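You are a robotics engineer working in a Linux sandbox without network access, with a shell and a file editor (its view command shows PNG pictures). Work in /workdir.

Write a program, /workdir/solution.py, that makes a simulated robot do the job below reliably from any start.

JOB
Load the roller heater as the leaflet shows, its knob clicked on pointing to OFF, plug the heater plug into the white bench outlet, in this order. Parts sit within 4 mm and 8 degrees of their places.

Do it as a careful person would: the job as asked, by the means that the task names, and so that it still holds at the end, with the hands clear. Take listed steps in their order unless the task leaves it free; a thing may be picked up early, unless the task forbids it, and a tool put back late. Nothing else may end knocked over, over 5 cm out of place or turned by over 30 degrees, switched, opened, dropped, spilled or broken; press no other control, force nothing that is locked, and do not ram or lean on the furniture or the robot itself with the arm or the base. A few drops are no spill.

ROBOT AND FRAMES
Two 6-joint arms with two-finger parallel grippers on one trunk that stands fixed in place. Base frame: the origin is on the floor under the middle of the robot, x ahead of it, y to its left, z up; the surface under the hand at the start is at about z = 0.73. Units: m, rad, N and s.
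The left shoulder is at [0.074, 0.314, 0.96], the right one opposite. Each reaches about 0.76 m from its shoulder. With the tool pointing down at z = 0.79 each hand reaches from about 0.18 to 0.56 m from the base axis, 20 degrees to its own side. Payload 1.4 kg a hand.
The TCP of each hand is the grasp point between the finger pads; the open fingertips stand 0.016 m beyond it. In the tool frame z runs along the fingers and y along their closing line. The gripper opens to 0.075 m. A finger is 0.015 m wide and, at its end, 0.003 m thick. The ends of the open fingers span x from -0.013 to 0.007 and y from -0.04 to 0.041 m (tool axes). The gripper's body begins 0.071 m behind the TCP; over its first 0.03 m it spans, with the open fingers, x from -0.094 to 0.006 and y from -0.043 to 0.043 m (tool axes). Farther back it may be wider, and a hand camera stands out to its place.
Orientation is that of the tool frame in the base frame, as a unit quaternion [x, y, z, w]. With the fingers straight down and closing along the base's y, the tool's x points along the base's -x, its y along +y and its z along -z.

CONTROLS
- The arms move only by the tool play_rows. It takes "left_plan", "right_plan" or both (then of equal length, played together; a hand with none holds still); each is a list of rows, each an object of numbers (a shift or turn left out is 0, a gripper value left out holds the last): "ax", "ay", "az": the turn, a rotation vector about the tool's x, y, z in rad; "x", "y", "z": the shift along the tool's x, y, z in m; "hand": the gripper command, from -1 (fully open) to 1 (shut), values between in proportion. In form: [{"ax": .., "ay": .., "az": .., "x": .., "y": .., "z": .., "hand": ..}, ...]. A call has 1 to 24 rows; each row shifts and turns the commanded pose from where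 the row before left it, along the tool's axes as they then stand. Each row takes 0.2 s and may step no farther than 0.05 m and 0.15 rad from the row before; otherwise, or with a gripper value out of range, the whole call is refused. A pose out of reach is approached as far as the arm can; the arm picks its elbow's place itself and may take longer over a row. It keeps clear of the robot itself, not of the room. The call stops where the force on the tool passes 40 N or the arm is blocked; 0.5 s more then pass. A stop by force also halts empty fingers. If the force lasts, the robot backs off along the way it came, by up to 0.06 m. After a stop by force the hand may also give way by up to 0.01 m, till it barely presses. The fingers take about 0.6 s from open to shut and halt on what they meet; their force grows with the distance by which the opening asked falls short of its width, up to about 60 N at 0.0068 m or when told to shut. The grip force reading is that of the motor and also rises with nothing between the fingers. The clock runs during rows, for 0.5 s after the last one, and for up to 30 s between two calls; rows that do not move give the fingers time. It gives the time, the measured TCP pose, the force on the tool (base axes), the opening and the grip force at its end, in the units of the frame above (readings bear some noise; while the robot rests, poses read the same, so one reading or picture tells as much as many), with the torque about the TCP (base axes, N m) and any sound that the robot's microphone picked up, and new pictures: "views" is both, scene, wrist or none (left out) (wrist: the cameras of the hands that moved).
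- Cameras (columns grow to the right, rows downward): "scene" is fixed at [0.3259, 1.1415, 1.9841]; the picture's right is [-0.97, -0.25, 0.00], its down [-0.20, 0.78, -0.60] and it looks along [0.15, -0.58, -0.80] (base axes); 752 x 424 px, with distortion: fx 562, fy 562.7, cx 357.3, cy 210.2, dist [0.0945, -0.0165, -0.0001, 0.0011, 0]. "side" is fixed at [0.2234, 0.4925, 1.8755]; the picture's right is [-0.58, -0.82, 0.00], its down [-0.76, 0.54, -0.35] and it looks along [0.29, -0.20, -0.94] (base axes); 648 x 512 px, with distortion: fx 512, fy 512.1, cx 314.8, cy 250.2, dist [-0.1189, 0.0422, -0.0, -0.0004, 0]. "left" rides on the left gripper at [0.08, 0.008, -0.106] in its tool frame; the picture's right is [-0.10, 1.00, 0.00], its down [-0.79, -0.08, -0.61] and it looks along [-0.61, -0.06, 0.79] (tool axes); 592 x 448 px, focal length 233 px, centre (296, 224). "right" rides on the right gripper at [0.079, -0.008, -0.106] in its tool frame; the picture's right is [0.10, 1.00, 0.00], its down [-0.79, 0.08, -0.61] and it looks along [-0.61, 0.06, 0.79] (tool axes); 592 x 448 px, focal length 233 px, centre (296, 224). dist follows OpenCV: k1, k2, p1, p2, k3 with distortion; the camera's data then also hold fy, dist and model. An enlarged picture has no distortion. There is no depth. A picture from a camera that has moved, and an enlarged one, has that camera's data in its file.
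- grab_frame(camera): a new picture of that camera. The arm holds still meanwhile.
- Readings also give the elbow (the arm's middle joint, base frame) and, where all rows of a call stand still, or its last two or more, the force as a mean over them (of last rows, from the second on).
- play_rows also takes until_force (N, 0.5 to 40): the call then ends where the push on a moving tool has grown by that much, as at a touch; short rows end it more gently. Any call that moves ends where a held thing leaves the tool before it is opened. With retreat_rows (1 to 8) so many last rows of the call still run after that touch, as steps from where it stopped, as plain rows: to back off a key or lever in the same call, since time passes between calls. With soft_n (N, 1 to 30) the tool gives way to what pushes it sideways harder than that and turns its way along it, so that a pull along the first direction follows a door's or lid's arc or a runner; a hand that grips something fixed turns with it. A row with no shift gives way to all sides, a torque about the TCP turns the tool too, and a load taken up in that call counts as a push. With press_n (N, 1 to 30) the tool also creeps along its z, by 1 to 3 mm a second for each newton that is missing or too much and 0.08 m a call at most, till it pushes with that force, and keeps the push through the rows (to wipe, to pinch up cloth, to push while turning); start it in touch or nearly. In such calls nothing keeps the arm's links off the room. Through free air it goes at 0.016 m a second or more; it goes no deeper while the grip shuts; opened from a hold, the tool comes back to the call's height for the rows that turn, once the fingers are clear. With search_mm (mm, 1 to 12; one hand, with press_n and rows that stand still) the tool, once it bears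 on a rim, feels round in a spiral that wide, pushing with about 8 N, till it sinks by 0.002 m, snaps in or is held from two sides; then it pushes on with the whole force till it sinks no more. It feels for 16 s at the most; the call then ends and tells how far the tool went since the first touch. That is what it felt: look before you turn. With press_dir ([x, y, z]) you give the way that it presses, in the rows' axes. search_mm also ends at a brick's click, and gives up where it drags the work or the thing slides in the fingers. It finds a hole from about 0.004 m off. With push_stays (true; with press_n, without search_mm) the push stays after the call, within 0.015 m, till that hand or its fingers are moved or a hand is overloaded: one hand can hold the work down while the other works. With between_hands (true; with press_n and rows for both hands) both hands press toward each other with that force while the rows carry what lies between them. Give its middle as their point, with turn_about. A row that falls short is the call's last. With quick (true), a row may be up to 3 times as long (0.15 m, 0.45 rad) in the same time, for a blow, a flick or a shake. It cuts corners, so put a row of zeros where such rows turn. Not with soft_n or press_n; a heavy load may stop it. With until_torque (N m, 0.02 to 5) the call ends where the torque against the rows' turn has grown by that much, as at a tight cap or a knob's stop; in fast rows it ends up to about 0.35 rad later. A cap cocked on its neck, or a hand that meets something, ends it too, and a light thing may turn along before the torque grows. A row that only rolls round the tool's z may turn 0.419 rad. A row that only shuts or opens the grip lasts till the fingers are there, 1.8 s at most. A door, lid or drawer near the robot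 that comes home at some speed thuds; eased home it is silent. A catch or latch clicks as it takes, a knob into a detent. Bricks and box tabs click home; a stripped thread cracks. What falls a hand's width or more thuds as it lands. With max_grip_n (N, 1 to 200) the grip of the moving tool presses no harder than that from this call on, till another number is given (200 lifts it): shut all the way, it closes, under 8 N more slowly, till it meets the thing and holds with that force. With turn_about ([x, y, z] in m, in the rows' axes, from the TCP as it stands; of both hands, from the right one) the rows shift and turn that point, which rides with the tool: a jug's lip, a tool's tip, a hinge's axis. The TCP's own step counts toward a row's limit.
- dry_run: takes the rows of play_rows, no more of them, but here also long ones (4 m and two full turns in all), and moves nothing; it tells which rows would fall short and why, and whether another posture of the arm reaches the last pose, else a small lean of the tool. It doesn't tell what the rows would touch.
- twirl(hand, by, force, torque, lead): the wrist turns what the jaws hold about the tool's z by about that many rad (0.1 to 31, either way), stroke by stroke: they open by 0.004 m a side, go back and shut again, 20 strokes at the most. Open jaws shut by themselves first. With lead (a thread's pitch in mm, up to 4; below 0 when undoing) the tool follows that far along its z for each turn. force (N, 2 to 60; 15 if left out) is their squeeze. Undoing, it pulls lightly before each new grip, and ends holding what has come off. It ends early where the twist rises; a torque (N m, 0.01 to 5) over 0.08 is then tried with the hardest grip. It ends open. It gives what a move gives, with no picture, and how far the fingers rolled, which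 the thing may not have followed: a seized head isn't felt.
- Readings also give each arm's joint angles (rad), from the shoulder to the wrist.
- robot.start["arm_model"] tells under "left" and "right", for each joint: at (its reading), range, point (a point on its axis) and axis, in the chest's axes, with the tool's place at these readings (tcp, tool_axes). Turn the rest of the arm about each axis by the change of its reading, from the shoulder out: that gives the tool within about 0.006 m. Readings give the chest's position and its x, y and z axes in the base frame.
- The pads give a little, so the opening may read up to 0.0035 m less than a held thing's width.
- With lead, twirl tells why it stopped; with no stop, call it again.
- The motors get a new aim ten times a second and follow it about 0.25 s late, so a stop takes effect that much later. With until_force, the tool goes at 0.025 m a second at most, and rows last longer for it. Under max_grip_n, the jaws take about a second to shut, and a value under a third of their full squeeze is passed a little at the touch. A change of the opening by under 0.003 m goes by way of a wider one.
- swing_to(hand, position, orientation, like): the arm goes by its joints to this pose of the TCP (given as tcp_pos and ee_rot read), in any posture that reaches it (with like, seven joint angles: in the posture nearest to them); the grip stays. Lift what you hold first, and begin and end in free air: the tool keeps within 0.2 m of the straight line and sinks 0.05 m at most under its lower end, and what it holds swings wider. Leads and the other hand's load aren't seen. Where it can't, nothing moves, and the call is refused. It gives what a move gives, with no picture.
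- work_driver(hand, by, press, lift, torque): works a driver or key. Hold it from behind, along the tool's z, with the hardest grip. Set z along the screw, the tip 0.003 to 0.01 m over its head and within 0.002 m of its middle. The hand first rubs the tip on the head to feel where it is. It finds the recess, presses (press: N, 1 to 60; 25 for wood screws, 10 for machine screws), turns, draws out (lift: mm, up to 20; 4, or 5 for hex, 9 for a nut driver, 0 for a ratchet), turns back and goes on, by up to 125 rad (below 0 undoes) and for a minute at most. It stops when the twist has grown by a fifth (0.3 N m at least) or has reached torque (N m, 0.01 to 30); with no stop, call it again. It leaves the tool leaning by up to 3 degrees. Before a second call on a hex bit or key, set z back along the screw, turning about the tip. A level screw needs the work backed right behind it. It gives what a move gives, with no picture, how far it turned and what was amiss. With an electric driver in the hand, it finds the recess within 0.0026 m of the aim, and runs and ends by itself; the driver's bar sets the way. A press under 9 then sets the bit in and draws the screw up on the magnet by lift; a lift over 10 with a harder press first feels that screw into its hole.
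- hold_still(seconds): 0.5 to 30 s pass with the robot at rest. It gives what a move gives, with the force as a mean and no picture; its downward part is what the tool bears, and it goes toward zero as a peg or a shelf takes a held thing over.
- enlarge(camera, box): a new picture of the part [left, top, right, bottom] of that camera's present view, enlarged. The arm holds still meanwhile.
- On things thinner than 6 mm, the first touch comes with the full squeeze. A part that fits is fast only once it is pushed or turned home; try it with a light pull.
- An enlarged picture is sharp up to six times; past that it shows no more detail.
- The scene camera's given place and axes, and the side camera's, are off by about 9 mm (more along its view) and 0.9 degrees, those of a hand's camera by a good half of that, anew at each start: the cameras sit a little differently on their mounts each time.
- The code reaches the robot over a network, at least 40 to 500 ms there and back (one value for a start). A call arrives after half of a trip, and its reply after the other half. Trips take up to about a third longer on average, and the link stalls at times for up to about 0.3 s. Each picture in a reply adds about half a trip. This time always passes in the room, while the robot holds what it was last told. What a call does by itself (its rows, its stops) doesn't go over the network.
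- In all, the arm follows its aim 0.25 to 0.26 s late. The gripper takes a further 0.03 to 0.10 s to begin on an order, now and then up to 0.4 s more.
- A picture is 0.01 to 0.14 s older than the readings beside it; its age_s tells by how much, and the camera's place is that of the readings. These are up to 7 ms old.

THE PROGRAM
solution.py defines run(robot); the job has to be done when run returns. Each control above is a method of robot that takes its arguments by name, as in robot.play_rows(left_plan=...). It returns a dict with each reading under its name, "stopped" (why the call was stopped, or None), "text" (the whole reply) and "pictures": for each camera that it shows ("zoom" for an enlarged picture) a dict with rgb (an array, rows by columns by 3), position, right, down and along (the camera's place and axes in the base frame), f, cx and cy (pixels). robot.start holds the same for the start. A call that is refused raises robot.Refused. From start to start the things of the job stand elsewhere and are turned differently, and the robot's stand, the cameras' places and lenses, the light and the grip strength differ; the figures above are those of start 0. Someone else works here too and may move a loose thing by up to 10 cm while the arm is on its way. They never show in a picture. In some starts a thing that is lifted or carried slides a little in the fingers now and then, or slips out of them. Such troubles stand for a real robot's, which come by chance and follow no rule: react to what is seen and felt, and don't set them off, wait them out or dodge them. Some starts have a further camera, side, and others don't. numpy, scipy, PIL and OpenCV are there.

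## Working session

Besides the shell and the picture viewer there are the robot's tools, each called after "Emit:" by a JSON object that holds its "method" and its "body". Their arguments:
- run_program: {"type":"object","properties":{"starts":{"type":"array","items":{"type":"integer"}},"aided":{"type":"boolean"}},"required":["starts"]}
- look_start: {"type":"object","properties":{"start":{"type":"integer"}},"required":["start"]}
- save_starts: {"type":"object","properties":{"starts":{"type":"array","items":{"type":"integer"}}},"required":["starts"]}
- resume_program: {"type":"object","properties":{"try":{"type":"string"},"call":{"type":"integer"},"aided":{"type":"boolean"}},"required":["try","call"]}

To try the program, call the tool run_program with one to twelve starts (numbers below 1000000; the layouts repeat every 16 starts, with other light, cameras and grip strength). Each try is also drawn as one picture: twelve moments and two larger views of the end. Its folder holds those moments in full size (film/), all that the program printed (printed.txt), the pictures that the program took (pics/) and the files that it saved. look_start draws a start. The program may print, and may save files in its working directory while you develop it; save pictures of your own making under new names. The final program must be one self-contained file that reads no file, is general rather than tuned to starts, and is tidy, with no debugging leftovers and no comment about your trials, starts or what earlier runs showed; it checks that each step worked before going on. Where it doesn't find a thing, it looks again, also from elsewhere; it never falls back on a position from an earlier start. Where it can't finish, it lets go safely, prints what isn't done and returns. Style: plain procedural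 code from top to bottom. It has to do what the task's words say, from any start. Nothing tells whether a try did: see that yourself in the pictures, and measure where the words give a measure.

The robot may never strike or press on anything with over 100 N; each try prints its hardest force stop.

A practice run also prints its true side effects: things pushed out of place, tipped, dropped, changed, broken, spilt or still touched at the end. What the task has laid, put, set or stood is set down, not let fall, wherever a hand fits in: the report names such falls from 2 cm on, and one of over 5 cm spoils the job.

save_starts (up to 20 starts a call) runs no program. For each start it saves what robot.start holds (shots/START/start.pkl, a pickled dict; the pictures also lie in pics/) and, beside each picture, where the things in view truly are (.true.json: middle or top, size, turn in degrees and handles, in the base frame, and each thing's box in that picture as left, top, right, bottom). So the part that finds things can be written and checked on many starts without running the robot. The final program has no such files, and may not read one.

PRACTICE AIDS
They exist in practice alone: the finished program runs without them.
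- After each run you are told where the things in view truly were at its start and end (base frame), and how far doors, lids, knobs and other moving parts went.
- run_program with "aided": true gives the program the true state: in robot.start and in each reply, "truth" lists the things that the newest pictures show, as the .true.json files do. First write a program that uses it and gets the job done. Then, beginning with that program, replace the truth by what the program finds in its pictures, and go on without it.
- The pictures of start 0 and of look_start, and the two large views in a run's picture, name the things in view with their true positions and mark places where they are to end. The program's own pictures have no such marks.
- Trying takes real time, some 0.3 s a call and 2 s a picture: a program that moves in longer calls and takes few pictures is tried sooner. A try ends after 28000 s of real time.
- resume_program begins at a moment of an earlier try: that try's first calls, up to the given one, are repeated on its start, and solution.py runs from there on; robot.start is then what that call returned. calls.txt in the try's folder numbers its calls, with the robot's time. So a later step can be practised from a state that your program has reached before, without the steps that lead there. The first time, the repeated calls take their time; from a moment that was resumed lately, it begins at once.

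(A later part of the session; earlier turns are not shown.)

Emit:
{"method": "run_program", "body": {"starts": [309,318,313,319,308,304]}}

```text
start 309: the program ran to its end; ended at 931 s after 465 calls; force stops 0; side effects: none; picture: runs/035_start309/film.png
truly, at the start (base frame, m): large heated roller middle [0.381, 0.25, 0.761], turned -34.0 degrees; large heated roller middle [0.412, -0.173, 0.761], turned -62.0 degrees; large heated roller middle [0.719, 0.15, 0.761], turned -103.0 degrees; large heated roller middle [0.362, -0.049, 0.761], turned -24.0 degrees; medium heated roller middle [0.494, 0.031, 0.761], turned -172.0 degrees; medium heated roller middle [0.44, 0.309, 0.761], turned -7.0 degrees; medium heated roller middle [0.289, 0.129, 0.761], turned -162.0 degrees; medium heated roller middle [0.4, 0.028, 0.761], turned -22.0 degrees; small heated roller middle [0.394, 0.352, 0.761], turned 170.0 degrees; small heated roller middle [0.47, -0.259, 0.761], turned 161.0 degrees; small heated roller middle [0.357, 0.19, 0.761], turned 43.0 degrees; small heated roller middle [0.321, -0.172, 0.761], turned -38.0 degrees; small heated roller middle [0.564, -0.257, 0.761], turned -40.0 degrees; roller pin pot middle [0.498, 0.527, 0.752], turned 145.0 degrees; clear roller cover middle [0.607, 0.651, 0.779], turned 132.0 degrees; heat knob middle [0.454, 0.449, 0.739], turned -20.0 degrees
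truly, at the end (base frame, m): large heated roller middle [0.593, 0.192, 0.803], turned -21.0 degrees; large heated roller middle [0.613, 0.301, 0.803], turned 31.0 degrees; large heated roller middle [0.623, 0.355, 0.803], turned -130.0 degrees; large heated roller middle [0.603, 0.246, 0.803], turned 9.0 degrees; medium heated roller middle [0.57, 0.364, 0.803], turned -150.0 degrees; medium heated roller middle [0.54, 0.202, 0.803], turned -13.0 degrees; medium heated roller middle [0.55, 0.256, 0.803], turned -110.0 degrees; medium heated roller middle [0.56, 0.31, 0.803], turned 10.0 degrees; small heated roller middle [0.494, 0.207, 0.803], turned 153.0 degrees; small heated roller middle [0.517, 0.334, 0.803], turned -156.0 degrees; small heated roller middle [0.501, 0.249, 0.803], turned 56.0 degrees; small heated roller middle [0.508, 0.291, 0.803], turned 4.0 degrees; small heated roller middle [0.524, 0.376, 0.803], turned 26.0 degrees; roller pin pot middle [0.577, 0.125, 0.774], turned 127.0 degrees; clear roller cover middle [0.559, 0.282, 0.815], turned 80.0 degrees; heat knob middle [0.488, 0.142, 0.775], turned -97.0 degrees
The heater is loaded and plugged in.

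start 318: the program ran to its end; ended at 1193 s after 600 calls; force stops 0; side effects: none; picture: runs/035_start318/film.png
truly, at the start (base frame, m): large heated roller middle [0.449, -0.087, 0.761], turned -82.0 degrees; large heated roller middle [0.399, 0.068, 0.761], turned -102.0 degrees; large heated roller middle [0.441, 0.253, 0.761], turned -166.0 degrees; large heated roller middle [0.481, -0.173, 0.761], turned -21.0 degrees; medium heated roller middle [0.388, -0.284, 0.761], turned 45.0 degrees; medium heated roller middle [0.363, -0.062, 0.761], turned 136.0 degrees; medium heated roller middle [0.32, -0.17, 0.761], turned -4.0 degrees; medium heated roller middle [0.781, 0.141, 0.761], turned 104.0 degrees; small heated roller middle [0.395, -0.209, 0.761], turned 153.0 degrees; small heated roller middle [0.495, 0.062, 0.761], turned -77.0 degrees; small heated roller middle [0.598, -0.291, 0.761], turned 57.0 degrees; small heated roller middle [0.388, -0.113, 0.761], turned -109.0 degrees; small heated roller middle [0.402, 0.164, 0.761], turned -126.0 degrees; roller pin pot middle [0.457, 0.365, 0.752], turned 82.0 degrees; clear roller cover middle [0.605, 0.566, 0.779], turned -127.0 degrees; heat knob middle [0.44, 0.474, 0.739], turned 53.0 degrees
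truly, at the end (base frame, m): large heated roller middle [0.649, 0.265, 0.803], turned -44.0 degrees; large heated roller middle [0.638, 0.212, 0.803], turned -93.0 degrees; large heated roller middle [0.628, 0.157, 0.803], turned -167.0 degrees; large heated roller middle [0.659, 0.319, 0.803], turned 18.0 degrees; medium heated roller middle [0.595, 0.275, 0.803], turned 104.0 degrees; medium heated roller middle [0.576, 0.167, 0.803], turned 173.0 degrees; medium heated roller middle [0.586, 0.221, 0.803], turned 45.0 degrees; medium heated roller middle [0.605, 0.329, 0.803], turned 144.0 degrees; small heated roller middle [0.552, 0.298, 0.803], turned -154.0 degrees; small heated roller middle [0.536, 0.214, 0.803], turned -58.0 degrees; small heated roller middle [0.56, 0.341, 0.803], turned 125.0 degrees; small heated roller middle [0.544, 0.256, 0.803], turned -71.0 degrees; small heated roller middle [0.528, 0.172, 0.803], turned -117.0 degrees; roller pin pot middle [0.613, 0.09, 0.774], turned 79.0 degrees; clear roller cover middle [0.595, 0.247, 0.815], turned -101.0 degrees; heat knob middle [0.524, 0.107, 0.775], turned -99.0 degrees
The heater is loaded and plugged in.

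start 313: the program ran to its end; ended at 1030 s after 541 calls; force stops 0; side effects: none; picture: runs/035_start313/film.png
truly, at the start (base frame, m): large heated roller middle [0.385, -0.202, 0.761], turned -176.0 degrees; large heated roller middle [0.407, 0.258, 0.761], turned 107.0 degrees; large heated roller middle [0.39, 0.137, 0.761], turned 101.0 degrees; large heated roller middle [0.552, -0.24, 0.761], turned 48.0 degrees; medium heated roller middle [0.488, -0.107, 0.761], turned -125.0 degrees; medium heated roller middle [0.458, 0.091, 0.761], turned -80.0 degrees; medium heated roller middle [0.367, 0.201, 0.761], turned -149.0 degrees; medium heated roller middle [0.301, 0.158, 0.761], turned -40.0 degrees; small heated roller middle [0.311, 0.003, 0.761], turned -125.0 degrees; small heated roller middle [0.32, -0.118, 0.761], turned 42.0 degrees; small heated roller middle [0.337, 0.065, 0.761], turned -20.0 degrees; small heated roller middle [0.433, 0.034, 0.761], turned 56.0 degrees; small heated roller middle [0.429, -0.149, 0.761], turned -97.0 degrees; roller pin pot middle [0.375, 0.378, 0.752], turned 123.0 degrees; clear roller cover middle [0.597, 0.629, 0.779], turned 48.0 degrees; heat knob middle [0.426, 0.464, 0.739], turned 140.0 degrees
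truly, at the end (base frame, m): large heated roller middle [0.613, 0.301, 0.803], turned -87.0 degrees; large heated roller middle [0.593, 0.193, 0.803], turned 96.0 degrees; large heated roller middle [0.603, 0.247, 0.803], turned 114.0 degrees; large heated roller middle [0.623, 0.355, 0.803], turned 159.0 degrees; medium heated roller middle [0.57, 0.364, 0.803], turned -95.0 degrees; medium heated roller middle [0.56, 0.31, 0.803], turned -20.0 degrees; medium heated roller middle [0.54, 0.202, 0.803], turned -140.0 degrees; medium heated roller middle [0.55, 0.256, 0.803], turned 9.0 degrees; small heated roller middle [0.509, 0.291, 0.803], turned -84.0 degrees; small heated roller middle [0.516, 0.334, 0.803], turned 94.0 degrees; small heated roller middle [0.493, 0.207, 0.803], turned 10.0 degrees; small heated roller middle [0.501, 0.249, 0.803], turned 76.0 degrees; small heated roller middle [0.525, 0.376, 0.803], turned -53.0 degrees; roller pin pot middle [0.576, 0.125, 0.774], turned 153.0 degrees; clear roller cover middle [0.559, 0.282, 0.815], turned 79.0 degrees; heat knob middle [0.488, 0.142, 0.775], turned -106.0 degrees
The heater is loaded and plugged in.

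start 319: the program ran to its end; ended at 1032 s after 497 calls; force stops 0; side effects: none; picture: runs/035_start319/film.png
truly, at the start (base frame, m): large heated roller middle [0.292, -0.116, 0.761], turned -91.0 degrees; large heated roller middle [0.405, -0.213, 0.761], turned -60.0 degrees; large heated roller middle [0.391, 0.259, 0.761], turned -162.0 degrees; large heated roller middle [0.424, -0.13, 0.761], turned 109.0 degrees; medium heated roller middle [0.383, 0.128, 0.761], turned -61.0 degrees; medium heated roller middle [0.412, 0.03, 0.761], turned -136.0 degrees; medium heated roller middle [0.441, 0.222, 0.761], turned 77.0 degrees; medium heated roller middle [0.721, 0.242, 0.761], turned -9.0 degrees; small heated roller middle [0.4, 0.375, 0.761], turned -162.0 degrees; small heated roller middle [0.481, -0.019, 0.761], turned -141.0 degrees; small heated roller middle [0.492, -0.092, 0.761], turned 174.0 degrees; small heated roller middle [0.431, 0.158, 0.761], turned 139.0 degrees; small heated roller middle [0.361, -0.037, 0.761], turned -169.0 degrees; roller pin pot middle [0.499, 0.601, 0.752], turned 141.0 degrees; clear roller cover middle [0.684, 0.702, 0.779], turned -138.0 degrees; heat knob middle [0.464, 0.325, 0.739], turned -133.0 degrees
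truly, at the end (base frame, m): large heated roller middle [0.638, 0.282, 0.803], turned -52.0 degrees; large heated roller middle [0.658, 0.39, 0.803], turned -23.0 degrees; large heated roller middle [0.629, 0.228, 0.803], turned 158.0 degrees; large heated roller middle [0.648, 0.336, 0.803], turned 120.0 degrees; medium heated roller middle [0.595, 0.346, 0.803], turned -51.0 degrees; medium heated roller middle [0.605, 0.4, 0.803], turned -107.0 degrees; medium heated roller middle [0.585, 0.291, 0.803], turned 76.0 degrees; medium heated roller middle [0.576, 0.237, 0.803], turned -72.0 degrees; small heated roller middle [0.528, 0.243, 0.803], turned 176.0 degrees; small heated roller middle [0.544, 0.327, 0.803], turned -110.0 degrees; small heated roller middle [0.56, 0.412, 0.803], turned -156.0 degrees; small heated roller middle [0.537, 0.285, 0.803], turned 148.0 degrees; small heated roller middle [0.552, 0.369, 0.803], turned -130.0 degrees; roller pin pot middle [0.612, 0.161, 0.774], turned 120.0 degrees; clear roller cover middle [0.594, 0.318, 0.815], turned -100.0 degrees; heat knob middle [0.524, 0.177, 0.775], turned -105.0 degrees
The heater is loaded and plugged in.

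start 308: the program ran to its end; ended at 1080 s after 494 calls; force stops 0; side effects: none; picture: runs/035_start308/film.png
truly, at the start (base frame, m): large heated roller middle [0.375, 0.026, 0.761], turned -83.0 degrees; large heated roller middle [0.445, -0.233, 0.761], turned -51.0 degrees; large heated roller middle [0.312, -0.118, 0.761], turned -77.0 degrees; large heated roller middle [0.462, -0.085, 0.761], turned 112.0 degrees; medium heated roller middle [0.437, 0.097, 0.761], turned 95.0 degrees; medium heated roller middle [0.513, 0.07, 0.761], turned -110.0 degrees; medium heated roller middle [0.764, 0.182, 0.761], turned 42.0 degrees; medium heated roller middle [0.455, 0.228, 0.761], turned 167.0 degrees; small heated roller middle [0.444, 0.339, 0.761], turned -112.0 degrees; small heated roller middle [0.367, 0.136, 0.761], turned -93.0 degrees; small heated roller middle [0.496, -0.033, 0.761], turned 26.0 degrees; small heated roller middle [0.61, -0.225, 0.761], turned 69.0 degrees; small heated roller middle [0.485, -0.173, 0.761], turned 75.0 degrees; roller pin pot middle [0.455, 0.437, 0.752], turned -82.0 degrees; clear roller cover middle [0.647, 0.623, 0.779], turned -100.0 degrees; heat knob middle [0.434, 0.583, 0.739], turned 161.0 degrees
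truly, at the end (base frame, m): large heated roller middle [0.629, 0.228, 0.803], turned -54.0 degrees; large heated roller middle [0.659, 0.39, 0.803], turned -22.0 degrees; large heated roller middle [0.648, 0.336, 0.803], turned -38.0 degrees; large heated roller middle [0.638, 0.282, 0.803], turned 123.0 degrees; medium heated roller middle [0.595, 0.345, 0.803], turned 113.0 degrees; medium heated roller middle [0.605, 0.4, 0.803], turned -91.0 degrees; medium heated roller middle [0.575, 0.238, 0.803], turned -46.0 degrees; medium heated roller middle [0.585, 0.292, 0.803], turned 165.0 degrees; small heated roller middle [0.529, 0.242, 0.803], turned -123.0 degrees; small heated roller middle [0.537, 0.285, 0.803], turned -75.0 degrees; small heated roller middle [0.544, 0.327, 0.803], turned 55.0 degrees; small heated roller middle [0.559, 0.412, 0.803], turned 127.0 degrees; small heated roller middle [0.552, 0.369, 0.803], turned 114.0 degrees; roller pin pot middle [0.613, 0.161, 0.774], turned -93.0 degrees; clear roller cover middle [0.596, 0.318, 0.815], turned -100.0 degrees; heat knob middle [0.524, 0.177, 0.775], turned -103.0 degrees
The heater is loaded and plugged in.

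start 304: the program ran to its end; ended at 847 s after 466 calls; force stops 0; side effects: none; picture: runs/035_start304/film.png
truly, at the start (base frame, m): large heated roller middle [0.477, 0.337, 0.761], turned -142.0 degrees; large heated roller middle [0.433, 0.075, 0.761], turned -24.0 degrees; large heated roller middle [0.508, 0.097, 0.761], turned -69.0 degrees; large heated roller middle [0.436, -0.225, 0.761], turned 172.0 degrees; medium heated roller middle [0.479, -0.094, 0.761], turned 158.0 degrees; medium heated roller middle [0.441, 0.292, 0.761], turned 103.0 degrees; medium heated roller middle [0.376, 0.279, 0.761], turned 64.0 degrees; medium heated roller middle [0.454, 0.406, 0.761], turned -67.0 degrees; small heated roller middle [0.417, 0.215, 0.761], turned -25.0 degrees; small heated roller middle [0.397, -0.074, 0.761], turned -104.0 degrees; small heated roller middle [0.34, 0.004, 0.761], turned -75.0 degrees; small heated roller middle [0.335, -0.125, 0.761], turned 124.0 degrees; small heated roller middle [0.365, 0.099, 0.761], turned 174.0 degrees; roller pin pot middle [0.486, 0.692, 0.752], turned 125.0 degrees; clear roller cover middle [0.648, 0.608, 0.779], turned -100.0 degrees; heat knob middle [0.381, 0.443, 0.739], turned 22.0 degrees
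truly, at the end (base frame, m): large heated roller middle [0.629, 0.228, 0.803], turned 180.0 degrees; large heated roller middle [0.638, 0.282, 0.803], turned -9.0 degrees; large heated roller middle [0.649, 0.336, 0.803], turned -50.0 degrees; large heated roller middle [0.658, 0.39, 0.803], turned -151.0 degrees; medium heated roller middle [0.605, 0.4, 0.803], turned -152.0 degrees; medium heated roller middle [0.586, 0.291, 0.803], turned 91.0 degrees; medium heated roller middle [0.576, 0.237, 0.803], turned 61.0 degrees; medium heated roller middle [0.596, 0.346, 0.803], turned -90.0 degrees; small heated roller middle [0.529, 0.243, 0.803], turned -18.0 degrees; small heated roller middle [0.551, 0.37, 0.803], turned -68.0 degrees; small heated roller middle [0.544, 0.327, 0.803], turned -39.0 degrees; small heated roller middle [0.559, 0.412, 0.803], turned 170.0 degrees; small heated roller middle [0.537, 0.285, 0.803], turned -169.0 degrees; roller pin pot middle [0.611, 0.161, 0.774], turned 92.0 degrees; clear roller cover middle [0.595, 0.318, 0.815], turned -101.0 degrees; heat knob middle [0.524, 0.177, 0.775], turned -99.0 degrees
The heater is loaded and plugged in.
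```

```bash
cd /workdir; python summ.py 035 | cut -c1-220; cat summ.py | head -40
```

```text
== runs/035_start304 ['846.9', '#466', 'c100'] {'hover': (18, 0.77), 'load': (19, 0.55), 'heater': (32, 0.68), 'sits': (16, 0.68), 'over': (2, 0.74), 'outlet': (1, 0.82), 'plugged': (1, 0.68)} relays 1 feel 3
   261.3 #136 large: lower -0.001 [ 0.66 0.36 7.04 -0.53 -2.2 -2.68] [0.1 0. 1.7]
   628.1 #353 knob: text: heard: snap
   667.0 #377 pot: relay -5.8713 left (array([0.43, 0.36, 0.73]), array([-0., 0., 1.]))
   667.0 #377 cover: approach left cover [686.84 581.09 730. ] -5.3421 63.9507
   818.7 #454 plug: pushed 6 [ 0.02 0.8 7.78 -4.53 -3.96 -0.59] [-3.4 0.7 3.4]
   826.5 #456 plug: pushed 16 [ 1.44 0.52 1.67 -8.39 -9.12 4.81] [-4.2 2.9 2.9]
   833.5 #458 plug: pushed 18 [ 0.77 -0.92 -1.4 -2.34 -18.09 8.43] [0.2 0.9 1. ]
   838.8 #463 plug: plugged 0.6782 0.1592
== runs/035_start308 ['1079.7', '#494', 'c123'] {'hover': (19, 0.87), 'load': (20, 0.58), 'heater': (32, 0.0), 'sits': (16, 0.71), 'over': (2, 0.64), 'outlet': (1, 0.93), 'plugged': (1, 0.71)} relays 3 feel 2
   170.1 #85 : relay -5.085 left (array([0.41, 0.29, 0.73]), array([-0., 0., 1.]))
   170.1 #85 medium: approach left medium [761.52 169.4 730. ] -5.085 64.9441
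   402.8 #181 large: lower 0.0335 [-0.92 0.34 41.46 2.83 -2.9 0.96] [ 4. 1.7 -0.1]
   506.9 #233 medium: load 0.5814 [ -3.8 -0.48 -3.88 6.35 -51.34 -3.76] 29.0
   711.4 #334 small: lower -0.001 [ 2.95 -0.27 5.96 -2.72 -16.78 -2.29] [-0.8 -0.8 0.6]
   842.5 #392 knob: text: heard: snap
   842.5 #392 knob: pushed 7 [ 0.01 0.08 -1.01 -1.05 -7.78 -2.4 ] [ 3. -2.1 7. ]
   887.9 #416 pot: relay -5.0644 left (array([0.41, 0.37, 0.73]), array([-0., 0., 1.]))
   887.9 #416 cover: approach left cover [653.48 612.92 730. ] -4.499 59.8934
   912.6 #426 cover: heater 0.0 [0. 0. 0. 0. 0. 0.]
   970.9 #452 plug: load 0.5932 [ 1.03 0.7 -0.39 8.46 -6.8 -2.52] 25.2
   1031.1 #478 plug: pushed 6 [-0.02 1.29 7.29 0.96 -7.53 1.55] [-3.8 1.2 3.5]
   1039.1 #480 plug: pushed 16 [ 0.21 -0.55 3.78 -0.89 -31.89 0.34] [-0.9 1. 1.6]
   1046.3 #482 plug: pushed 18 [ -0.39 -1.24 3.06 1.65 -35.67 1.28] [-1.6 1. 1.5]
   1054.8 #484 plug: pushed 22 [ -0.58 -1.81 -0.04 4.81 -41.81 -0.97] [-0.8 1.3 -0.3]
   1063.8 #486 plug: pushed 26 [ -0.67 -2.08 -0.75 6.84 -39.73 1.51] [-1.2 1.3 0.1]
   1070.3 #491 plug: plugged 0.7093 0.1627
== runs/035_start309 ['931.2', '#465', 'c156'] {'hover': (18, 0.73), 'load': (19, 0.56), 'heater': (32, 0.62), 'sits': (16, 0.64), 'over': (2, 0.36), 'outlet': (1, 0.83), 'plugged': (1, 0.65)} relays 2 feel 2
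   283.2 #141 large: approach left large [721. 181.95 730. ] -3.0033 49.9692
   332.0 #152 large: load 0.7812 [-5.08 0.05 -2.26 -0.61 -0.1 0.75] 35.5
   362.6 #170 medium: load 0.5581 [-0.86 0.26 0.2 0.75 4.77 -0.57] 27.9
   427.6 #206 medium: load 0.587 [ 0.23 -0.39 -1.26 -0.75 6.14 0.51] 29.2
   723.8 #362 knob: text: heard: snap
   723.8 #362 knob: pushed 7 [ 0.27 -0.43 -1.94 2.65 -9.5 0.36] [2.4 0.2 7. ]
   823.3 #417 plug: hover 0.73 [ 7.84 -0.64 -4.06]
   895.4 #451 plug: pushed 6 [-0.88 -0.49 6.24 3.22 -2.5 -9.11] [-2.3 1. 5.4]
   902.9 #453 plug: pushed 16 [ 0.43 -0.24 3.41 3.64 -9.26 -8.33] [-2.1 2.1 2.4]
   909.9 #455 plug: pushed 18 [ 0.52 -0.21 2.6 4.89 -11.7 -6.28] [-3.6 2.4 1.9]
   917.5 #457 plug: pushed 22 [ 0.35 -0.66 -0.67 7.99 -10.83 -7.66] [-1.5 1.4 1.4]
   923.0 #462 plug: plugged 0.6512 0.1793
== runs/035_start313 ['1029.8', '#541', 'c122'] {'hover': (19, 0.76), 'load': (22, 0.58), 'heater': (33, 0.65), 'sits': (16, 0.68), 'over': (2, 0.65), 'outlet': (2, 0.72), 'plugged': (1, 0.64)} relays 2 feel 14
   258.5 #135 large: load 0.6304 [ -0.19 -0.61 -4.27 5.17 -17.39 -3.37] 37.3
   487.6 #251 medium: load 0.5814 [-2.78 -0.15 -2.67 0.72 35.46 -0.52] 28.8
   495.8 #256 medium: lower 0.0335 [ 2.1 0.44 39.63 -2.33 -15.25 -0.09] [ 0. -0.7 -0.1]
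   497.8 #257 medium: lower -0.001 [ 3.29 -0.09 9.92 -6.1 -21.4 -3.17] [ 0.1 -1.3 1. ]
   502.1 #261 medium: load 0.5952 [-1.02 -0.36 -2.14 11.99 13.48 -8.95] 28.8
   510.5 #266 medium: lower -0.001 [ 3.86 -0.75 7.5 -0.06 -17.45 -6.8 ] [-0.4 0.2 1.6]
   746.8 #398 knob: pushed 7 [ 0.6 1.6 -2.28 2.78 -6.37 -1.51] [-0.2 -0.8 8.5]
   748.9 #400 knob: pushed 9 [ 0.39 1.7 -2.38 -1.5 -17.35 -8.51] [ 1.8 -1.2 10.9]
   752.9 #402 knob: pushed 13 [ 1.37 2.03 0.01 -1.35 -28.08 -13.13] [-0.4 0.2 0.2]
   754.7 #404 knob: pushed 9 [ -0.32 0.63 -2.68 -4.1 -22.6 -14.9 ] [ 1.5 -0.3 9.9]
   759.0 #406 knob: pushed 17 [ 0.72 1.13 -0.59 -1.08 -27.92 -17.71] [-2.7 1.7 3. ]
   759.8 #407 knob: text: heard: snap
   945.1 #506 plug: pushed 6 [ 0.11 1.28 7.5 0.07 -13.4 -1.55] [-0.8 0. 2.6]
   952.5 #508 plug: pushed 16 [ 0.57 -0.46 5.15 -6.08 -24.54 3.01] [-1.9 1.5 3. ]
   959.0 #510 plug: pushed 18 [ 0.47 0.04 4.95 -1.66 -35.22 4.26] [-1.5 1.3 2.2]
   966.7 #512 plug: pushed 22 [ 0.28 -0.54 4.54 3.51 -39.39 4.78] [-0.5 0.3 2.8]
   975.4 #514 plug: pushed 26 [ -0.9 -1.81 3.73 6.72 -48.43 4.37] [-0.3 1.1 -0.1]
   984.7 #516 plug: pushed 30 [ -0.99 -1.9 2.61 9.12 -61.02 2.78] [-1.2 2.8 2. ]
   1001.3 #529 plug: pushed 6 [-0.35 0.64 8.71 -1.8 -3.8 -4.2 ] [-0.2 0.2 2.8]
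   1009.0 #531 plug: pushed 16 [ 0.14 -1.6 2.37 -3.42 -14.75 -4.02] [-1.4 1.5 1.7]
   1016.3 #533 plug: pushed 18 [ 0.6 -1.17 -1.42 -0.33 -18.85 -5.61] [-0.7 0.9 2.9]
   1021.6 #538 plug: plugged 0.6395 0.1839
== runs/035_start318 ['1192.7', '#600', 'c139'] {'hover': (21, 0.76), 'load': (28, 0.45), 'heater': (35, 0.59), 'sits': (16, 0.71), 'over': (2, 0.61), 'outlet': (1, 0.81), 'plugged': (1, 0.69)} relays 4 feel 42
   146.3 #85 : search ['medium'] left (0.38, 0.08) 25
   176.2 #89 : relay -7.7618 left (array([0.41, 0.3 , 0.73]), array([-0., -0., 1.]))
   176.2 #89 medium: approach left medium [778.94 133.08 730. ] -7.7618 71.0032
   213.9 #101 medium: load 0.4474 [ 1.32 -1.5 -1.81 -0.21 -20.42 0.41] 27.7
   221.6 #104 medium: load 0.4524 [ 3.55 -2.87 1.75 -0.66 33.27 1.53] 27.7
   233.7 #107 medium: load 0.6667 [ 4.56 -0.72 -27.36 0.91 527.56 -4.76] 27.8
   233.7 #107 medium: tool_for -inf
   245.0 #110 medium: load 0.6905 [ 4.52 -0.48 1.75 0.33 -11.1 5.27] 27.8
   354.1 #170 large: lower 0.0335 [ 0.48 0.41 40.05 -2.58 -8.29 3.28] [-0.3 0.5 -0.5]
   356.2 #171 large: lower -0.001 [ 1.05 -0.01 11.24 -4.75 -9.93 2.98] [-0.6 0.1 1.8]
   512.5 #261 medium: relay -4.3813 left (array([0.49, 0.43, 0.73]), array([ 0.15, -0.03, 0.99]))
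   512.5 #261 medium: approach left medium [379.4 283.46 744.29] -4.3813 22.2687
   525.0 #265 medium: hover 0.9 [ 2.87 -10.31 0.63]
   569.5 #288 medium: load 0.587 [ 0.18 -0.04 -0.05 -9.97 6.21 6.8 ] 28.9
   634.7 #327 small: load 0.7872 [ 0.61 0.35 -4.66 -9.06 -2.44 6.01] 22.8
   947.3 #481 knob: text: heard: snap
   947.3 #481 knob: pushed 7 [-0.15 0.35 -2.28 0.2 -4.6 4.57] [-1.8 -0.6 9.3]
   1145.8 #584 plug: pushed 6 [ 0.55 0.6 7.04 -3.34 -13.51 -1.42] [-2. 0.6 4.5]
   1153.0 #586 plug: pushed 16 [ 0.84 -0.31 7.27 -24.28 -31.64 -3.91] [-3.3 2.5 1.9]
   1159.5 #588 plug: pushed 18 [ 1.62 0.47 6.39 -22.11 -28.79 5.6 ] [-1.2 0.2 0.9]
   1167.7 #590 plug: pushed 22 [ 1.09 -0.92 5. -21.45 -33.96 5.32] [-0.3 -0.3 -0.2]
   1176.9 #592 plug: pushed 26 [ 1.17 -2.19 -1.33 -28.61 -47.49 11.54] [-2.2 1.6 1. ]
   1183.8 #597 plug: plugged 0.686 0.1503
== runs/035_start319 ['1032.3', '#497', 'c113'] {'hover': (19, 0.6), 'load': (21, 0.55), 'heater': (33, 0.66), 'sits': (16, 0.66), 'over': (2, 0.65), 'outlet': (1, 0.84), 'plugged': (1, 0.65)} relays 2 feel 2
   166.0 #85 : relay -3.5612 left (array([0.42, 0.31, 0.73]), array([-0., -0., 1.]))
   166.0 #85 medium: approach left medium [727.82 239.85 730. ] -3.5612 50.0119
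   208.8 #90 medium: hover 0.5968 [ 3.46 1.04 -1.25]
   391.1 #178 large: lower -0.001 [ 0.34 0.17 11.23 0.55 -8.76 0.76] [-0.7 0.4 1.4]
   788.4 #384 knob: text: heard: snap
   788.4 #384 knob: pushed 7 [ 0.57 0.37 -1.91 -0.5 -2.35 1.71] [ 1.6 -0.7 4.6]
   831.6 #407 pot: relay -6.9393 left (array([0.44, 0.51, 0.73]), array([-0., -0., 1.]))
   831.6 #407 cover: approach left cover [696.92 703.77 730. ] -6.9393 67.9291
   929.6 #453 plug: hover 0.95 [ 8.56 -0.02 -0.72]
   1008.9 #487 plug: pushed 6 [ 0.77 0.67 8.12 8.87 -1.49 -0.88] [ 3. -1.2 4.1]
   1016.9 #489 plug: pushed 16 [ 2.16 -0.32 -0.9 14.13 -1.73 -6.14] [-1.5 1. 1.5]
   1023.2 #494 plug: plugged 0.6512 0.195
"""summ.py RUN_GLOB : short account of runs"""
import sys,glob,re,collections
for r in sorted(glob.glob('runs/'+sys.argv[1]+'*')):
    try: L=open(r+'/log.txt').read().splitlines()
    except OSError: continue
    sh=collections.defaultdict(list);odd=[];cnt=collections.Counter();kind='';sit=0
    for l in L:
        w=l.split()
        if len(w)<4 or not w[1].startswith('#'): odd.append(l[:150]);continue
        k=w[3];cnt[k]+=1;nums=[float(x) for x in re.findall(r'-?\d+\.?\d*(?:e-?\d+)?',' '.join(w[4:]))]
        if k in('hover','load','heater','sits','over','outlet','plugged'): sh[k].append(nums[0])
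        if k=='approach': kind=w[5]
        bad=(k in('lost','no','refused','astray','crept','search') or k=='text:' and 'changed by as much' not in l or k=='relay' and nums[:1]<[-3] or k=='approach' and ('inf' in l or nums[3]<-3)
           or k=='hover' and (nums[0]<.6 or max(map(abs,nums[1:]))>6) or k=='load' and (nums[0]<.6 and kind!='cover' or max(map(abs,nums[1:4]))>4 or max(map(abs,nums[4:7]))>90) or k=='heater' and nums[0]<.5
           or k=='sits' and (nums[0]<.6 or max(map(abs,nums[1:4]))>2.3) or k=='lower' and nums[3]-1e3*nums[0]>6 or k=='tool_for' and 'inf' in l or k=='grip' and abs(nums[0]-nums[1])>2.5
           or k in('pushed','plugged') or k=='feel' and 'f' in sys.argv[2:])
        if bad: odd.append(w[0]+' '+w[1]+' '+kind+': '+re.sub(r'\s+',' ',' '.join(w[3:]))[:130])
    print('==',r,L[-1].split()[:3],{k:(len(v),round(min(v),2)) for k,v in sh.items()},'relays',cnt['relay'],'feel',cnt['feel'])
    last=None
    for o in odd:
        key=o.split(':',1)[-1][:12]
        if key!=last or 'all' in sys.argv: print('  ',o)
        last=key
```

```bash
cd /workdir; awk '$1>170 && $1<262' runs/035_start318/log.txt | grep -v "text:.*changed" | sed 's/  */ /g' | cut -c1-130; grep -E "feel|approach.*(knob|plug)|renew|over|outlet" runs/035_start318/log.txt | awk '$1>700' | sed 's/  */ /g' | cut -c1-120
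```

```text
 176.2 #89 c36 behind medium [0.78 0.13 0.73] -8.281
 176.2 #89 c38 relay -7.7618 left (array([0.41, 0.3 , 0.73]), array([-0., -0., 1.]))
 176.2 #89 c40 approach left medium [778.94 133.08 730. ] -7.7618 71.0032
 193.3 #93 c41 hover 0.7581 [1.74 1.36 0.3 ]
 197.2 #95 c41 settle left 0 [-1.12 0.18 -4.05 -1.09 5.01 -3.89]
 198.7 #96 c41 settle left 1 [-1.08 0.75 -2.83 0.11 1.64 3.03]
 201.1 #97 c41 grip 27.7 29.6 [ 5.73 -2.2 14.35 -6.01 -46.61 -8.52]
 201.1 #97 c41 tool_for -0.5778
 213.9 #101 c42 seek in hand 0.4474
 213.9 #101 c47 load 0.4474 [ 1.32 -1.5 -1.81 -0.21 -20.42 0.41] 27.7
 213.9 #101 c47 tool_for -0.5778
 213.9 #101 c47 tool_for -0.5778
 221.6 #104 c47 seek in hand 0.4524
 221.6 #104 c52 load 0.4524 [ 3.55 -2.87 1.75 -0.66 33.27 1.53] 27.7
 221.6 #104 c52 tool_for -0.6286
 221.6 #104 c52 tool_for -0.6286
 233.7 #107 c52 seek in hand 0.4737
 233.7 #107 c57 load 0.6667 [ 4.56 -0.72 -27.36 0.91 527.56 -4.76] 27.8
 233.7 #107 c57 tool_for -inf
 233.7 #107 c57 tool_for -inf
 233.7 #107 c57 tool_for -inf
 233.7 #107 c57 tool_for -inf
 233.7 #107 c57 tool_for -inf
 233.7 #107 c57 tool_for -inf
 233.7 #107 c57 tool_for -inf
 233.7 #107 c57 tool_for -inf
 233.7 #107 c57 tool_for -inf
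 233.7 #107 c57 tool_for -inf
 233.7 #107 c57 tool_for -inf
 233.7 #107 c57 tool_for -2.5604
 233.7 #107 c57 tool_for -2.5604
 245.0 #110 c58 load 0.6905 [ 4.52 -0.48 1.75 0.33 -11.1 5.27] 27.8
 245.0 #110 c58 tool_for -2.6656
 249.1 #112 c58 settle left 0 [-2.31 -1.86 -3.25 4.62 7.37 2.23]
 250.6 #113 c58 set down [ 4.16 1.98 7.89 -4.77 -13.37 -5.23] [0.4 0.4 3.8]
 253.7 #115 c58 behind small [ 0.59 -0.3 0.73] -0.0322
 253.7 #115 c59 behind small [ 0.59 -0.3 0.73] -0.0322
 253.7 #115 c59 behind small [ 0.59 -0.3 0.73] -0.0322
 253.7 #115 c60 load_part large -0.9089
 253.7 #115 c61 approach left large [444.07 250.14 730. ] -0.9089 37.9839
 261.6 #118 c62 hover 0.9355 [ 0.51 -0.41 -0.45]
 738.0 #379 c115 hover 1.0 [-1.1 0.74 -1. ]
 775.5 #396 c119 hover 1.0 [-0.12 -0.63 -0.38]
 797.4 #410 c120 approach left knob [446.09 471.75 730. ] -1.0821 20.01
 804.2 #413 c120 hover 0.9412 [ 0.13 1.85 -1.14]
 827.8 #424 c121 feel [0. 0.] [ 0.75 -0.05 9.33 0.63 -4.57 1.47] [0.8 0.5 5.8]
 830.2 #425 c121 feel [-0.5 0. ] [ 0.43 0.11 9.13 0.88 -4.33 1.53] [-0.9 0.2 7. ]
 832.7 #426 c121 feel [-0.75 -0.25] [ 0.31 0.16 9.44 0.86 -4.36 2.51] [ 1.7 -0.3 6.5]
 835.1 #427 c121 feel [-1. -0.25] [ -0.07 0.07 9.56 -1.75 -10.33 2.5 ] [2.7 0. 6.6]
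 837.6 #428 c121 feel [-1. -0.75] [-0.47 -0.42 9.45 -1.96 -7.6 1.98] [ 0.9 -0.5 6.4]
 840.1 #429 c121 feel [-1. 1.] [-3.42 0.66 9.83 0.05 -1.25 4.25] [ 0.8 -0.4 4.8]
 842.5 #430 c121 feel [-1. 1.] [-1.01 -0.27 9.55 -2.23 -7.37 2.73] [1.2 0.5 5.9]
 845.0 #431 c121 feel [-0.75 1.25] [-1.15 -0.33 9.72 -1.1 -3.09 0.08] [-0.1 0.1 5.9]
 847.5 #432 c121 feel [-0.25 1.5 ] [-2.98 0.55 9.6 2.79 4.32 -0.92] [ 0.7 -0.3 6.4]
 850.0 #433 c121 feel [-0.25 1.5 ] [-0.64 0.22 9.56 -0.45 -8.34 1.41] [ 0.6 -0.6 5.1]
 852.5 #434 c121 feel [ 0.5 -1.5] [ 0.9 -0.57 9.33 -0.58 -6.01 -1.16] [ 0.2 -0.3 4.7]
 854.9 #435 c121 feel [0. 1.5] [-0.23 -0.09 9.14 -0.63 -5.57 0.88] [-2.4 0.9 5.6]
 857.4 #436 c121 feel [0. 1.75] [-1.88 1.94 9.42 1.75 0.16 -0.17] [ 0.6 -0.6 6.2]
 859.9 #437 c121 feel [0.25 1.5 ] [ 1.29 1.59 9.23 -1.97 -4.62 -2.23] [0.2 0.2 5.7]
 872.2 #446 c122 feel [0. 0.] [-1.09 -0.44 9.85 0.55 -1.75 3.79] [ 2.9 -1.3 4.5]
 874.6 #447 c122 feel [0.25 0.25] [ 0.75 -1.07 9.35 -0.63 -3.13 1.64] [ 0.5 -0.9 5.4]
 877.1 #448 c122 feel [0.25 0.5 ] [-1.3 0.17 9.23 2.95 4.48 3.18] [ 0.5 -0.6 7.2]
 879.6 #449 c122 feel [0.25 0.5 ] [-1.18 0.12 9.23 2.94 4.49 3.3 ] [ 1.2 -0.2 6.5]
 882.1 #450 c122 feel [0.5 0.5] [-0.02 0.05 9.24 1.88 0.28 3.93] [ 0.6 -0.7 6.3]
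 884.6 #451 c122 feel [0.75 0.75] [0.49 0.94 9.15 1.91 0.33 3.92] [ 0.3 -0.1 5. ]
 887.0 #452 c122 feel [1.25 0. ] [ 2.46 0.2 9.35 -0.57 -3.02 1.61] [0.8 0.1 6.1]
 889.5 #453 c122 feel [1. 0.] [ 2.21 0.53 9.27 -0.47 -5.86 5.64] [-1.4 -0.3 5.8]
 892.0 #454 c122 feel [-0.25 -1.5 ] [ 1.15 0.8 9.35 0.87 -1.87 3.47] [ 0.8 -1. 6.7]
 894.5 #455 c122 feel [-0.25 -1.5 ] [ 1.04 0.1 9.25 -0.7 -3.16 5.25] [ 3.3 -0.1 8.2]
 897.0 #456 c122 feel [-0.25 -1.5 ] [ 0.72 0.01 9.29 -0.33 -8.71 6.29] [0.5 0.2 6.3]
 899.4 #457 c122 feel [-0.5 -1.5] [ 0.58 -0.34 9.2 -4.45 -12.96 8.43] [0.4 0.2 5.1]
 901.9 #458 c122 feel [-0.5 1.5] [ -0.39 0.03 9.21 -3.19 -11.5 8.31] [ 0.3 -0.5 5.5]
 904.3 #459 c122 feel [-0.5 -1.5] [-2.66 -0.95 9.36 0.42 -1.42 7.84] [ 0.2 -0.3 6.4]
 916.6 #468 c122 feel [0. 0.] [-0.82 1.45 9.57 0.06 0.71 4.58] [-1.1 0.7 5. ]
 919.1 #469 c122 feel [ 0. -0.25] [ 1.41 -0.82 9.98 -2.56 -5.25 5.39] [ 3.7 -0.8 5.4]
 921.5 #470 c122 feel [0. 0.] [-0.64 -0.17 9.36 -1.54 -0.11 7.61] [0.6 0.9 5.6]
 924.0 #471 c122 feel [0.5 0.5] [-1.35 0.51 9.26 2.51 4.06 7.26] [-3.6 1.4 6.3]
 926.5 #472 c122 feel [0.5 0.5] [ 0.66 -0.17 9.26 -1.48 -0.04 6.57] [-1.2 0.5 5.2]
 929.0 #473 c122 feel [0.5 1. ] [ 0.08 0.33 9.44 -0.4 4.21 5.79] [-0.3 -0.4 5.6]
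 931.5 #474 c122 feel [-0.25 -1.25] [ 0.86 0.14 9.16 -1.52 -0.05 8.13] [0.1 0.5 5.4]
 933.9 #475 c122 feel [-0.25 -1.25] [ 1.08 0.08 9.36 -1.5 -0.52 6.52] [0.1 0.6 6. ]
 936.4 #476 c122 feel [-0.25 -1.25] [ 1. -0.03 9.36 -2.83 -1.57 9.75] [ 1.9 -1.2 7.5]
 938.9 #477 c122 feel [-0.5 -1.25] [ 0.92 -0.41 9.27 -4.08 -3.53 7.9 ] [ 0.8 -0.5 6.4]
 941.3 #478 c122 feel [-0.5 -1.25] [ 0.18 -0.14 8.87 -4.1 -3.07 8.84] [-2.4 0.8 6.4]
 943.8 #479 c122 feel [-0.5 -1.5] [-1.37 -0.87 9.65 -4.62 -0.64 8.94] [ 0.4 -0.6 6.4]
 946.2 #480 c122 feel [-0.25 -1.5 ] [-0.51 -1.28 0.17 -4.34 -0.89 7.4 ] [ 0.2 -0.7 1. ]
 963.8 #490 c127 hover 0.8684 [ 1.62 -0.25 -0.56]
 992.8 #508 c128 load_part cover -6.9714
 992.8 #508 c130 approach left cover [614.59 562.2 730. ] -2.1281 39.915
1002.8 #511 c131 hover 0.9255 [-2.87 -0.24 -0.22]
1024.4 #523 c132 load_part cover -1.5663
1024.4 #523 c132 approach left cover [431.99 438.16 730. ] -1.5663 36.0
1030.9 #526 c134 hover 0.8421 [ 1.67 3.33 -0.36]
1066.9 #548 c136 approach right plug [ 583.93 -182.06 743.8 ] -0.2166 44.9943
1078.3 #552 c136 hover 0.9 [ 1.33 -0.79 -2.28]
1103.3 #563 c137 over 0.678 [ 0.91 -0.61 -1.49 -1.96 14.69 -1.09]
1106.3 #566 c137 over 0.6094 [ 1.3 -0.44 -1.65 4.4 8.16 -3.95]
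1136.0 #578 c138 outlet 0.8061 [ 1.37 3.62 -0.07 1.13 1.01 -0.62]
1144.4 #583 c138 feel [0. 0.] [ 1.79 -0.99 14.16 -6.45 -7.32 -0.56] [ 0.2 -1.1 1.1]
1191.8 #599 c139 renew [ 1.04 -3.97 10.01 16.26 12.81 -2.71]
1192.7 #600 c139 renewed [ 0.14 -1.07 2.01 6.8 1.94 -2.59]
```

```bash
cd /workdir; cat src/80_plug*
```

```text
# ---------------------------------------------------------------- plugging in
# The plug lies with its pins toward the robot, and no grasp that reaches it there can also reach the outlet.
# So one hand lifts it by the pins' end and passes it to the other, which holds it by the cord's end.

def backed(tool, distance):
    return shifted(tool, -distance * tool[..., :3, 2])


def plugging_grasp(hand, offset, height):
    """The best grasp for plugging in that leaves room for a hand that holds the plug so, and its width."""
    sideways = abs(offset[1, 1]) > 0.7
    heading, pitch = combinations((90, 270) if sideways else (0, 180), np.arange(38, 56, 2))
    table = grasp_table((0, 0, height), heading, pitch, 0, 0.0065, 2 * PLUG[0 if sideways else 1], np.abs(pitch - 42) / 20)
    rated = ratings_at(hand, ARMS[other(hand)]["load"], things_of("outlet")[0]["pose"], table["tool"], table["gap"])[1]
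    k = (rated[:, 0] - table["dislike"]).argmax()
    return (table["tool"][k], table["width"][k]) if np.isfinite(rated[k, 0]) else (None, None)


def meeting_pose(giver, offset, grasp):
    """A pose of the plug in the air at which both hands are at ease, or None."""
    x, y, z = combinations((0.47, 0.52), (-0.08, -0.03, 0.02, 0.07), (0.9, 0.95))
    turns = tool_pose((0, 0, 0), *(angle * DEGREE for angle in combinations(
        np.arange(-90, 91, 10), np.arange(30, 101, 10), np.arange(-110, 111, 10))))
    poses = np.concatenate([shifted(turns, place) for place in np.c_[x, y, z]]) @ offset
    room = np.ones(len(poses))
    for hand, tool in ((other(giver), grasp), (giver, inverse(offset))):
        for distance in (0, 0.08):
            room = np.minimum(room, joint_room(hand, backed(poses @ tool, distance)))
            poses, room = poses[room > 0.03], room[room > 0.03]
            if not len(room):
                return None
        clear = clearance(poses @ tool, hand_points(hand, 0.045), obstacles())
        room = np.minimum(room, 20 * (clear - 0.015))
    note("meeting", room.max(), poses[room.argmax()][:3, 3], poses[room.argmax()][:3, 2])  #DBG
    return poses[room.argmax()] if room.max() > 0 else None


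def reach_for_plug(robot, taker, plug, grasp):
    """Bring the open fingers round the plug in the other hand, by sight. Tells whether they are there."""
    giver, pose = other(taker), plug["pose"]
    way_out = unit(0.5 * pose[:3, 2] - (pose @ grasp)[:3, 2])
    for distance in (0.05, 0.028):
        if not move(robot, taker, shifted(pose @ grasp, distance * way_out), 0.08):
            return False
        view = look(robot, taker, carried(pose, (0, 0, 0.005)), 0.04)
        mask_hand(view, tool_of(giver), ARMS[giver]["gap"])
        pose, share = fit_thing(view, "plug", pose, [0.004] * 3 + [0.02] * 3, 0.005, plug, enough=0.6)
        dump("over", view=view, pose=pose, kind="plug")  #DBG
        note("over", share, change_to(pose, plug["pose"]) * 1e3)  #DBG
        if share < 0.35 or ARMS[giver]["load"] is None:
            return False
    return settle(robot, taker, pose @ grasp, 0.002, 2, way_out)


def hand_over(robot, giver):
    """Pass the plug to the other hand, which after each failure keeps a little farther from the giver's fingers."""
    plug, taker = ARMS[giver]["load"], other(giver)
    grasp, width = plugging_grasp(taker, plug["offset"], 0.0188 + 0.001 * min(plug.get("offers", 0), 3))
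    plug["offers"] = plug.get("offers", 0) + 1
    pose = None if grasp is None else meeting_pose(giver, plug["offset"], grasp)
    if pose is None or not (travel(robot, giver, pose @ inverse(plug["offset"]), speed=0.15) and look_at_load(robot, giver, 0.04)
                            and travel(robot, taker, backed(plug["pose"] @ grasp, 0.08), width + 0.02)):
        return
    leaving = taker
    if reach_for_plug(robot, taker, plug, grasp) and abs(grip(robot, taker, GRIP_FORCE) - width + 0.0005) < 0.003:
        if ARMS[giver]["load"] is plug:
            ARMS[giver]["load"], ARMS[taker]["load"], leaving = None, plug, giver
            plug.update(offset=inverse(grasp), width=ARMS[taker]["gap"])
    note("taken", leaving, ARMS[taker]["gap"] * 1e3, ARMS[giver]["force"], ARMS[taker]["force"])  #DBG
    set_gap(robot, leaving, width + 0.02)
    move(robot, leaving, backed(tool_of(leaving), 0.08))
    park(robot, leaving)


def outlet_in(view):
    """The outlet's pose as this picture shows it, or None."""
    outlet = things_of("outlet")[0]
    pose, share = fit_thing(view, "outlet", outlet["pose"], [0.003] * 3 + [0.005, 0.005, 0.02], 0.004, enough=0.6)
    dump("outlet", view=view, pose=pose, kind="outlet")  #DBG
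    note("outlet", share, change_to(pose, outlet["pose"]) * 1e3)  #DBG
    return pose if share > 0.5 else None


def push_home(robot, hand):
    """Feel the held plug into the outlet, press it home and let go of it."""
    plug, outlet = ARMS[hand]["load"], things_of("outlet")[0]["pose"]
    grip(robot, hand, 200)
    if not travel(robot, hand, shifted(outlet @ inverse(plug["offset"]), 0.045 * UP), speed=0.15):
        return
    view = look_at_load(robot, hand, 0.066, outlet[:3, 3] + 0.033 * UP)
    seen = None if view is None else outlet_in(view)
    if seen is None:
        return
    tool = seen @ inverse(plug["offset"])
    if not (settle(robot, hand, shifted(tool, (PIN_LENGTH + 0.005) * UP)) and click_in(robot, hand, tool, PIN_LENGTH)):
        move(robot, hand, shifted(tool, 0.045 * UP))
    elif ARMS[hand]["load"] is plug:
        plug.update(pose=seen, state="placed")
        things_of("outlet")[0]["pose"] = seen
        ARMS[hand]["load"] = None
        set_gap(robot, hand, plug["width"] + 0.016)
        move(robot, hand, backed(tool_of(hand), 0.07), 0.08)


def plugged_in(robot, hand):
    """Look from low down whether the plug's dark body reaches down to the white face of the outlet."""
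    expected = things_of("outlet")[0]["pose"]
    foot, face = rectangle(-PLUG[0], PLUG[0], -PLUG[1], PLUG[1], 0.004, 0.005, (8, 8)), ring([0, 0, 0], 0.03, 16)
    for swing in (None, 0, -20):
        view = (look(robot, hand, expected[:3, 3], 0.07) if swing is None
                else look_from(robot, hand, expected[:3, 3], swing, 60, 0.2, 0, 0.07))
        if view is None:
            continue
        outlet, share = fit_or_seek(view, filled_outlet_edges, expected, [0.003] * 3 + [0.01, 0.01, 0.02], 0.004, ())
        front = foot[foot[:, 6:9] @ unit(carried(inverse(outlet), view["pose"][:3, 3])) > 0.4]
        dark, white = (sample(view["image"], project(view, carried(outlet, rows[:, :3]))).mean(1) for rows in (front, face))
        dump("plugged", view=view, pose=outlet, kind="outlet")  #DBG
        note("plugged", share, np.percentile(dark, 80) / np.median(white) if len(dark) else None)  #DBG
        if share > 0.4 and len(dark) and np.percentile(dark, 80) < 0.42 * np.median(white):
            return True
    return False


def plug_in(robot):
    """Put the plug into the outlet. Tells whether that worked."""
    for _ in range(12):
        if ARMS["left"]["load"] is not None:
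            push_home(robot, "left")
        elif ARMS["right"]["load"] is not None:
            hand_over(robot, "right")
        elif things_of("plug", "placed"):
            if plugged_in(robot, "left"):
                return True
            forget(things_of("plug")[0])
        elif not hands_free_and_found(robot, "plug"):
            return False
        else:
            plug = things_of("plug")[0]
            if np.isfinite(best_grasp("right", plug, plug["pose"])["rating"]) or not relay(robot, plug, None):
                take(robot, "right", plug)
        dump("state")  #DBG
    return False
```

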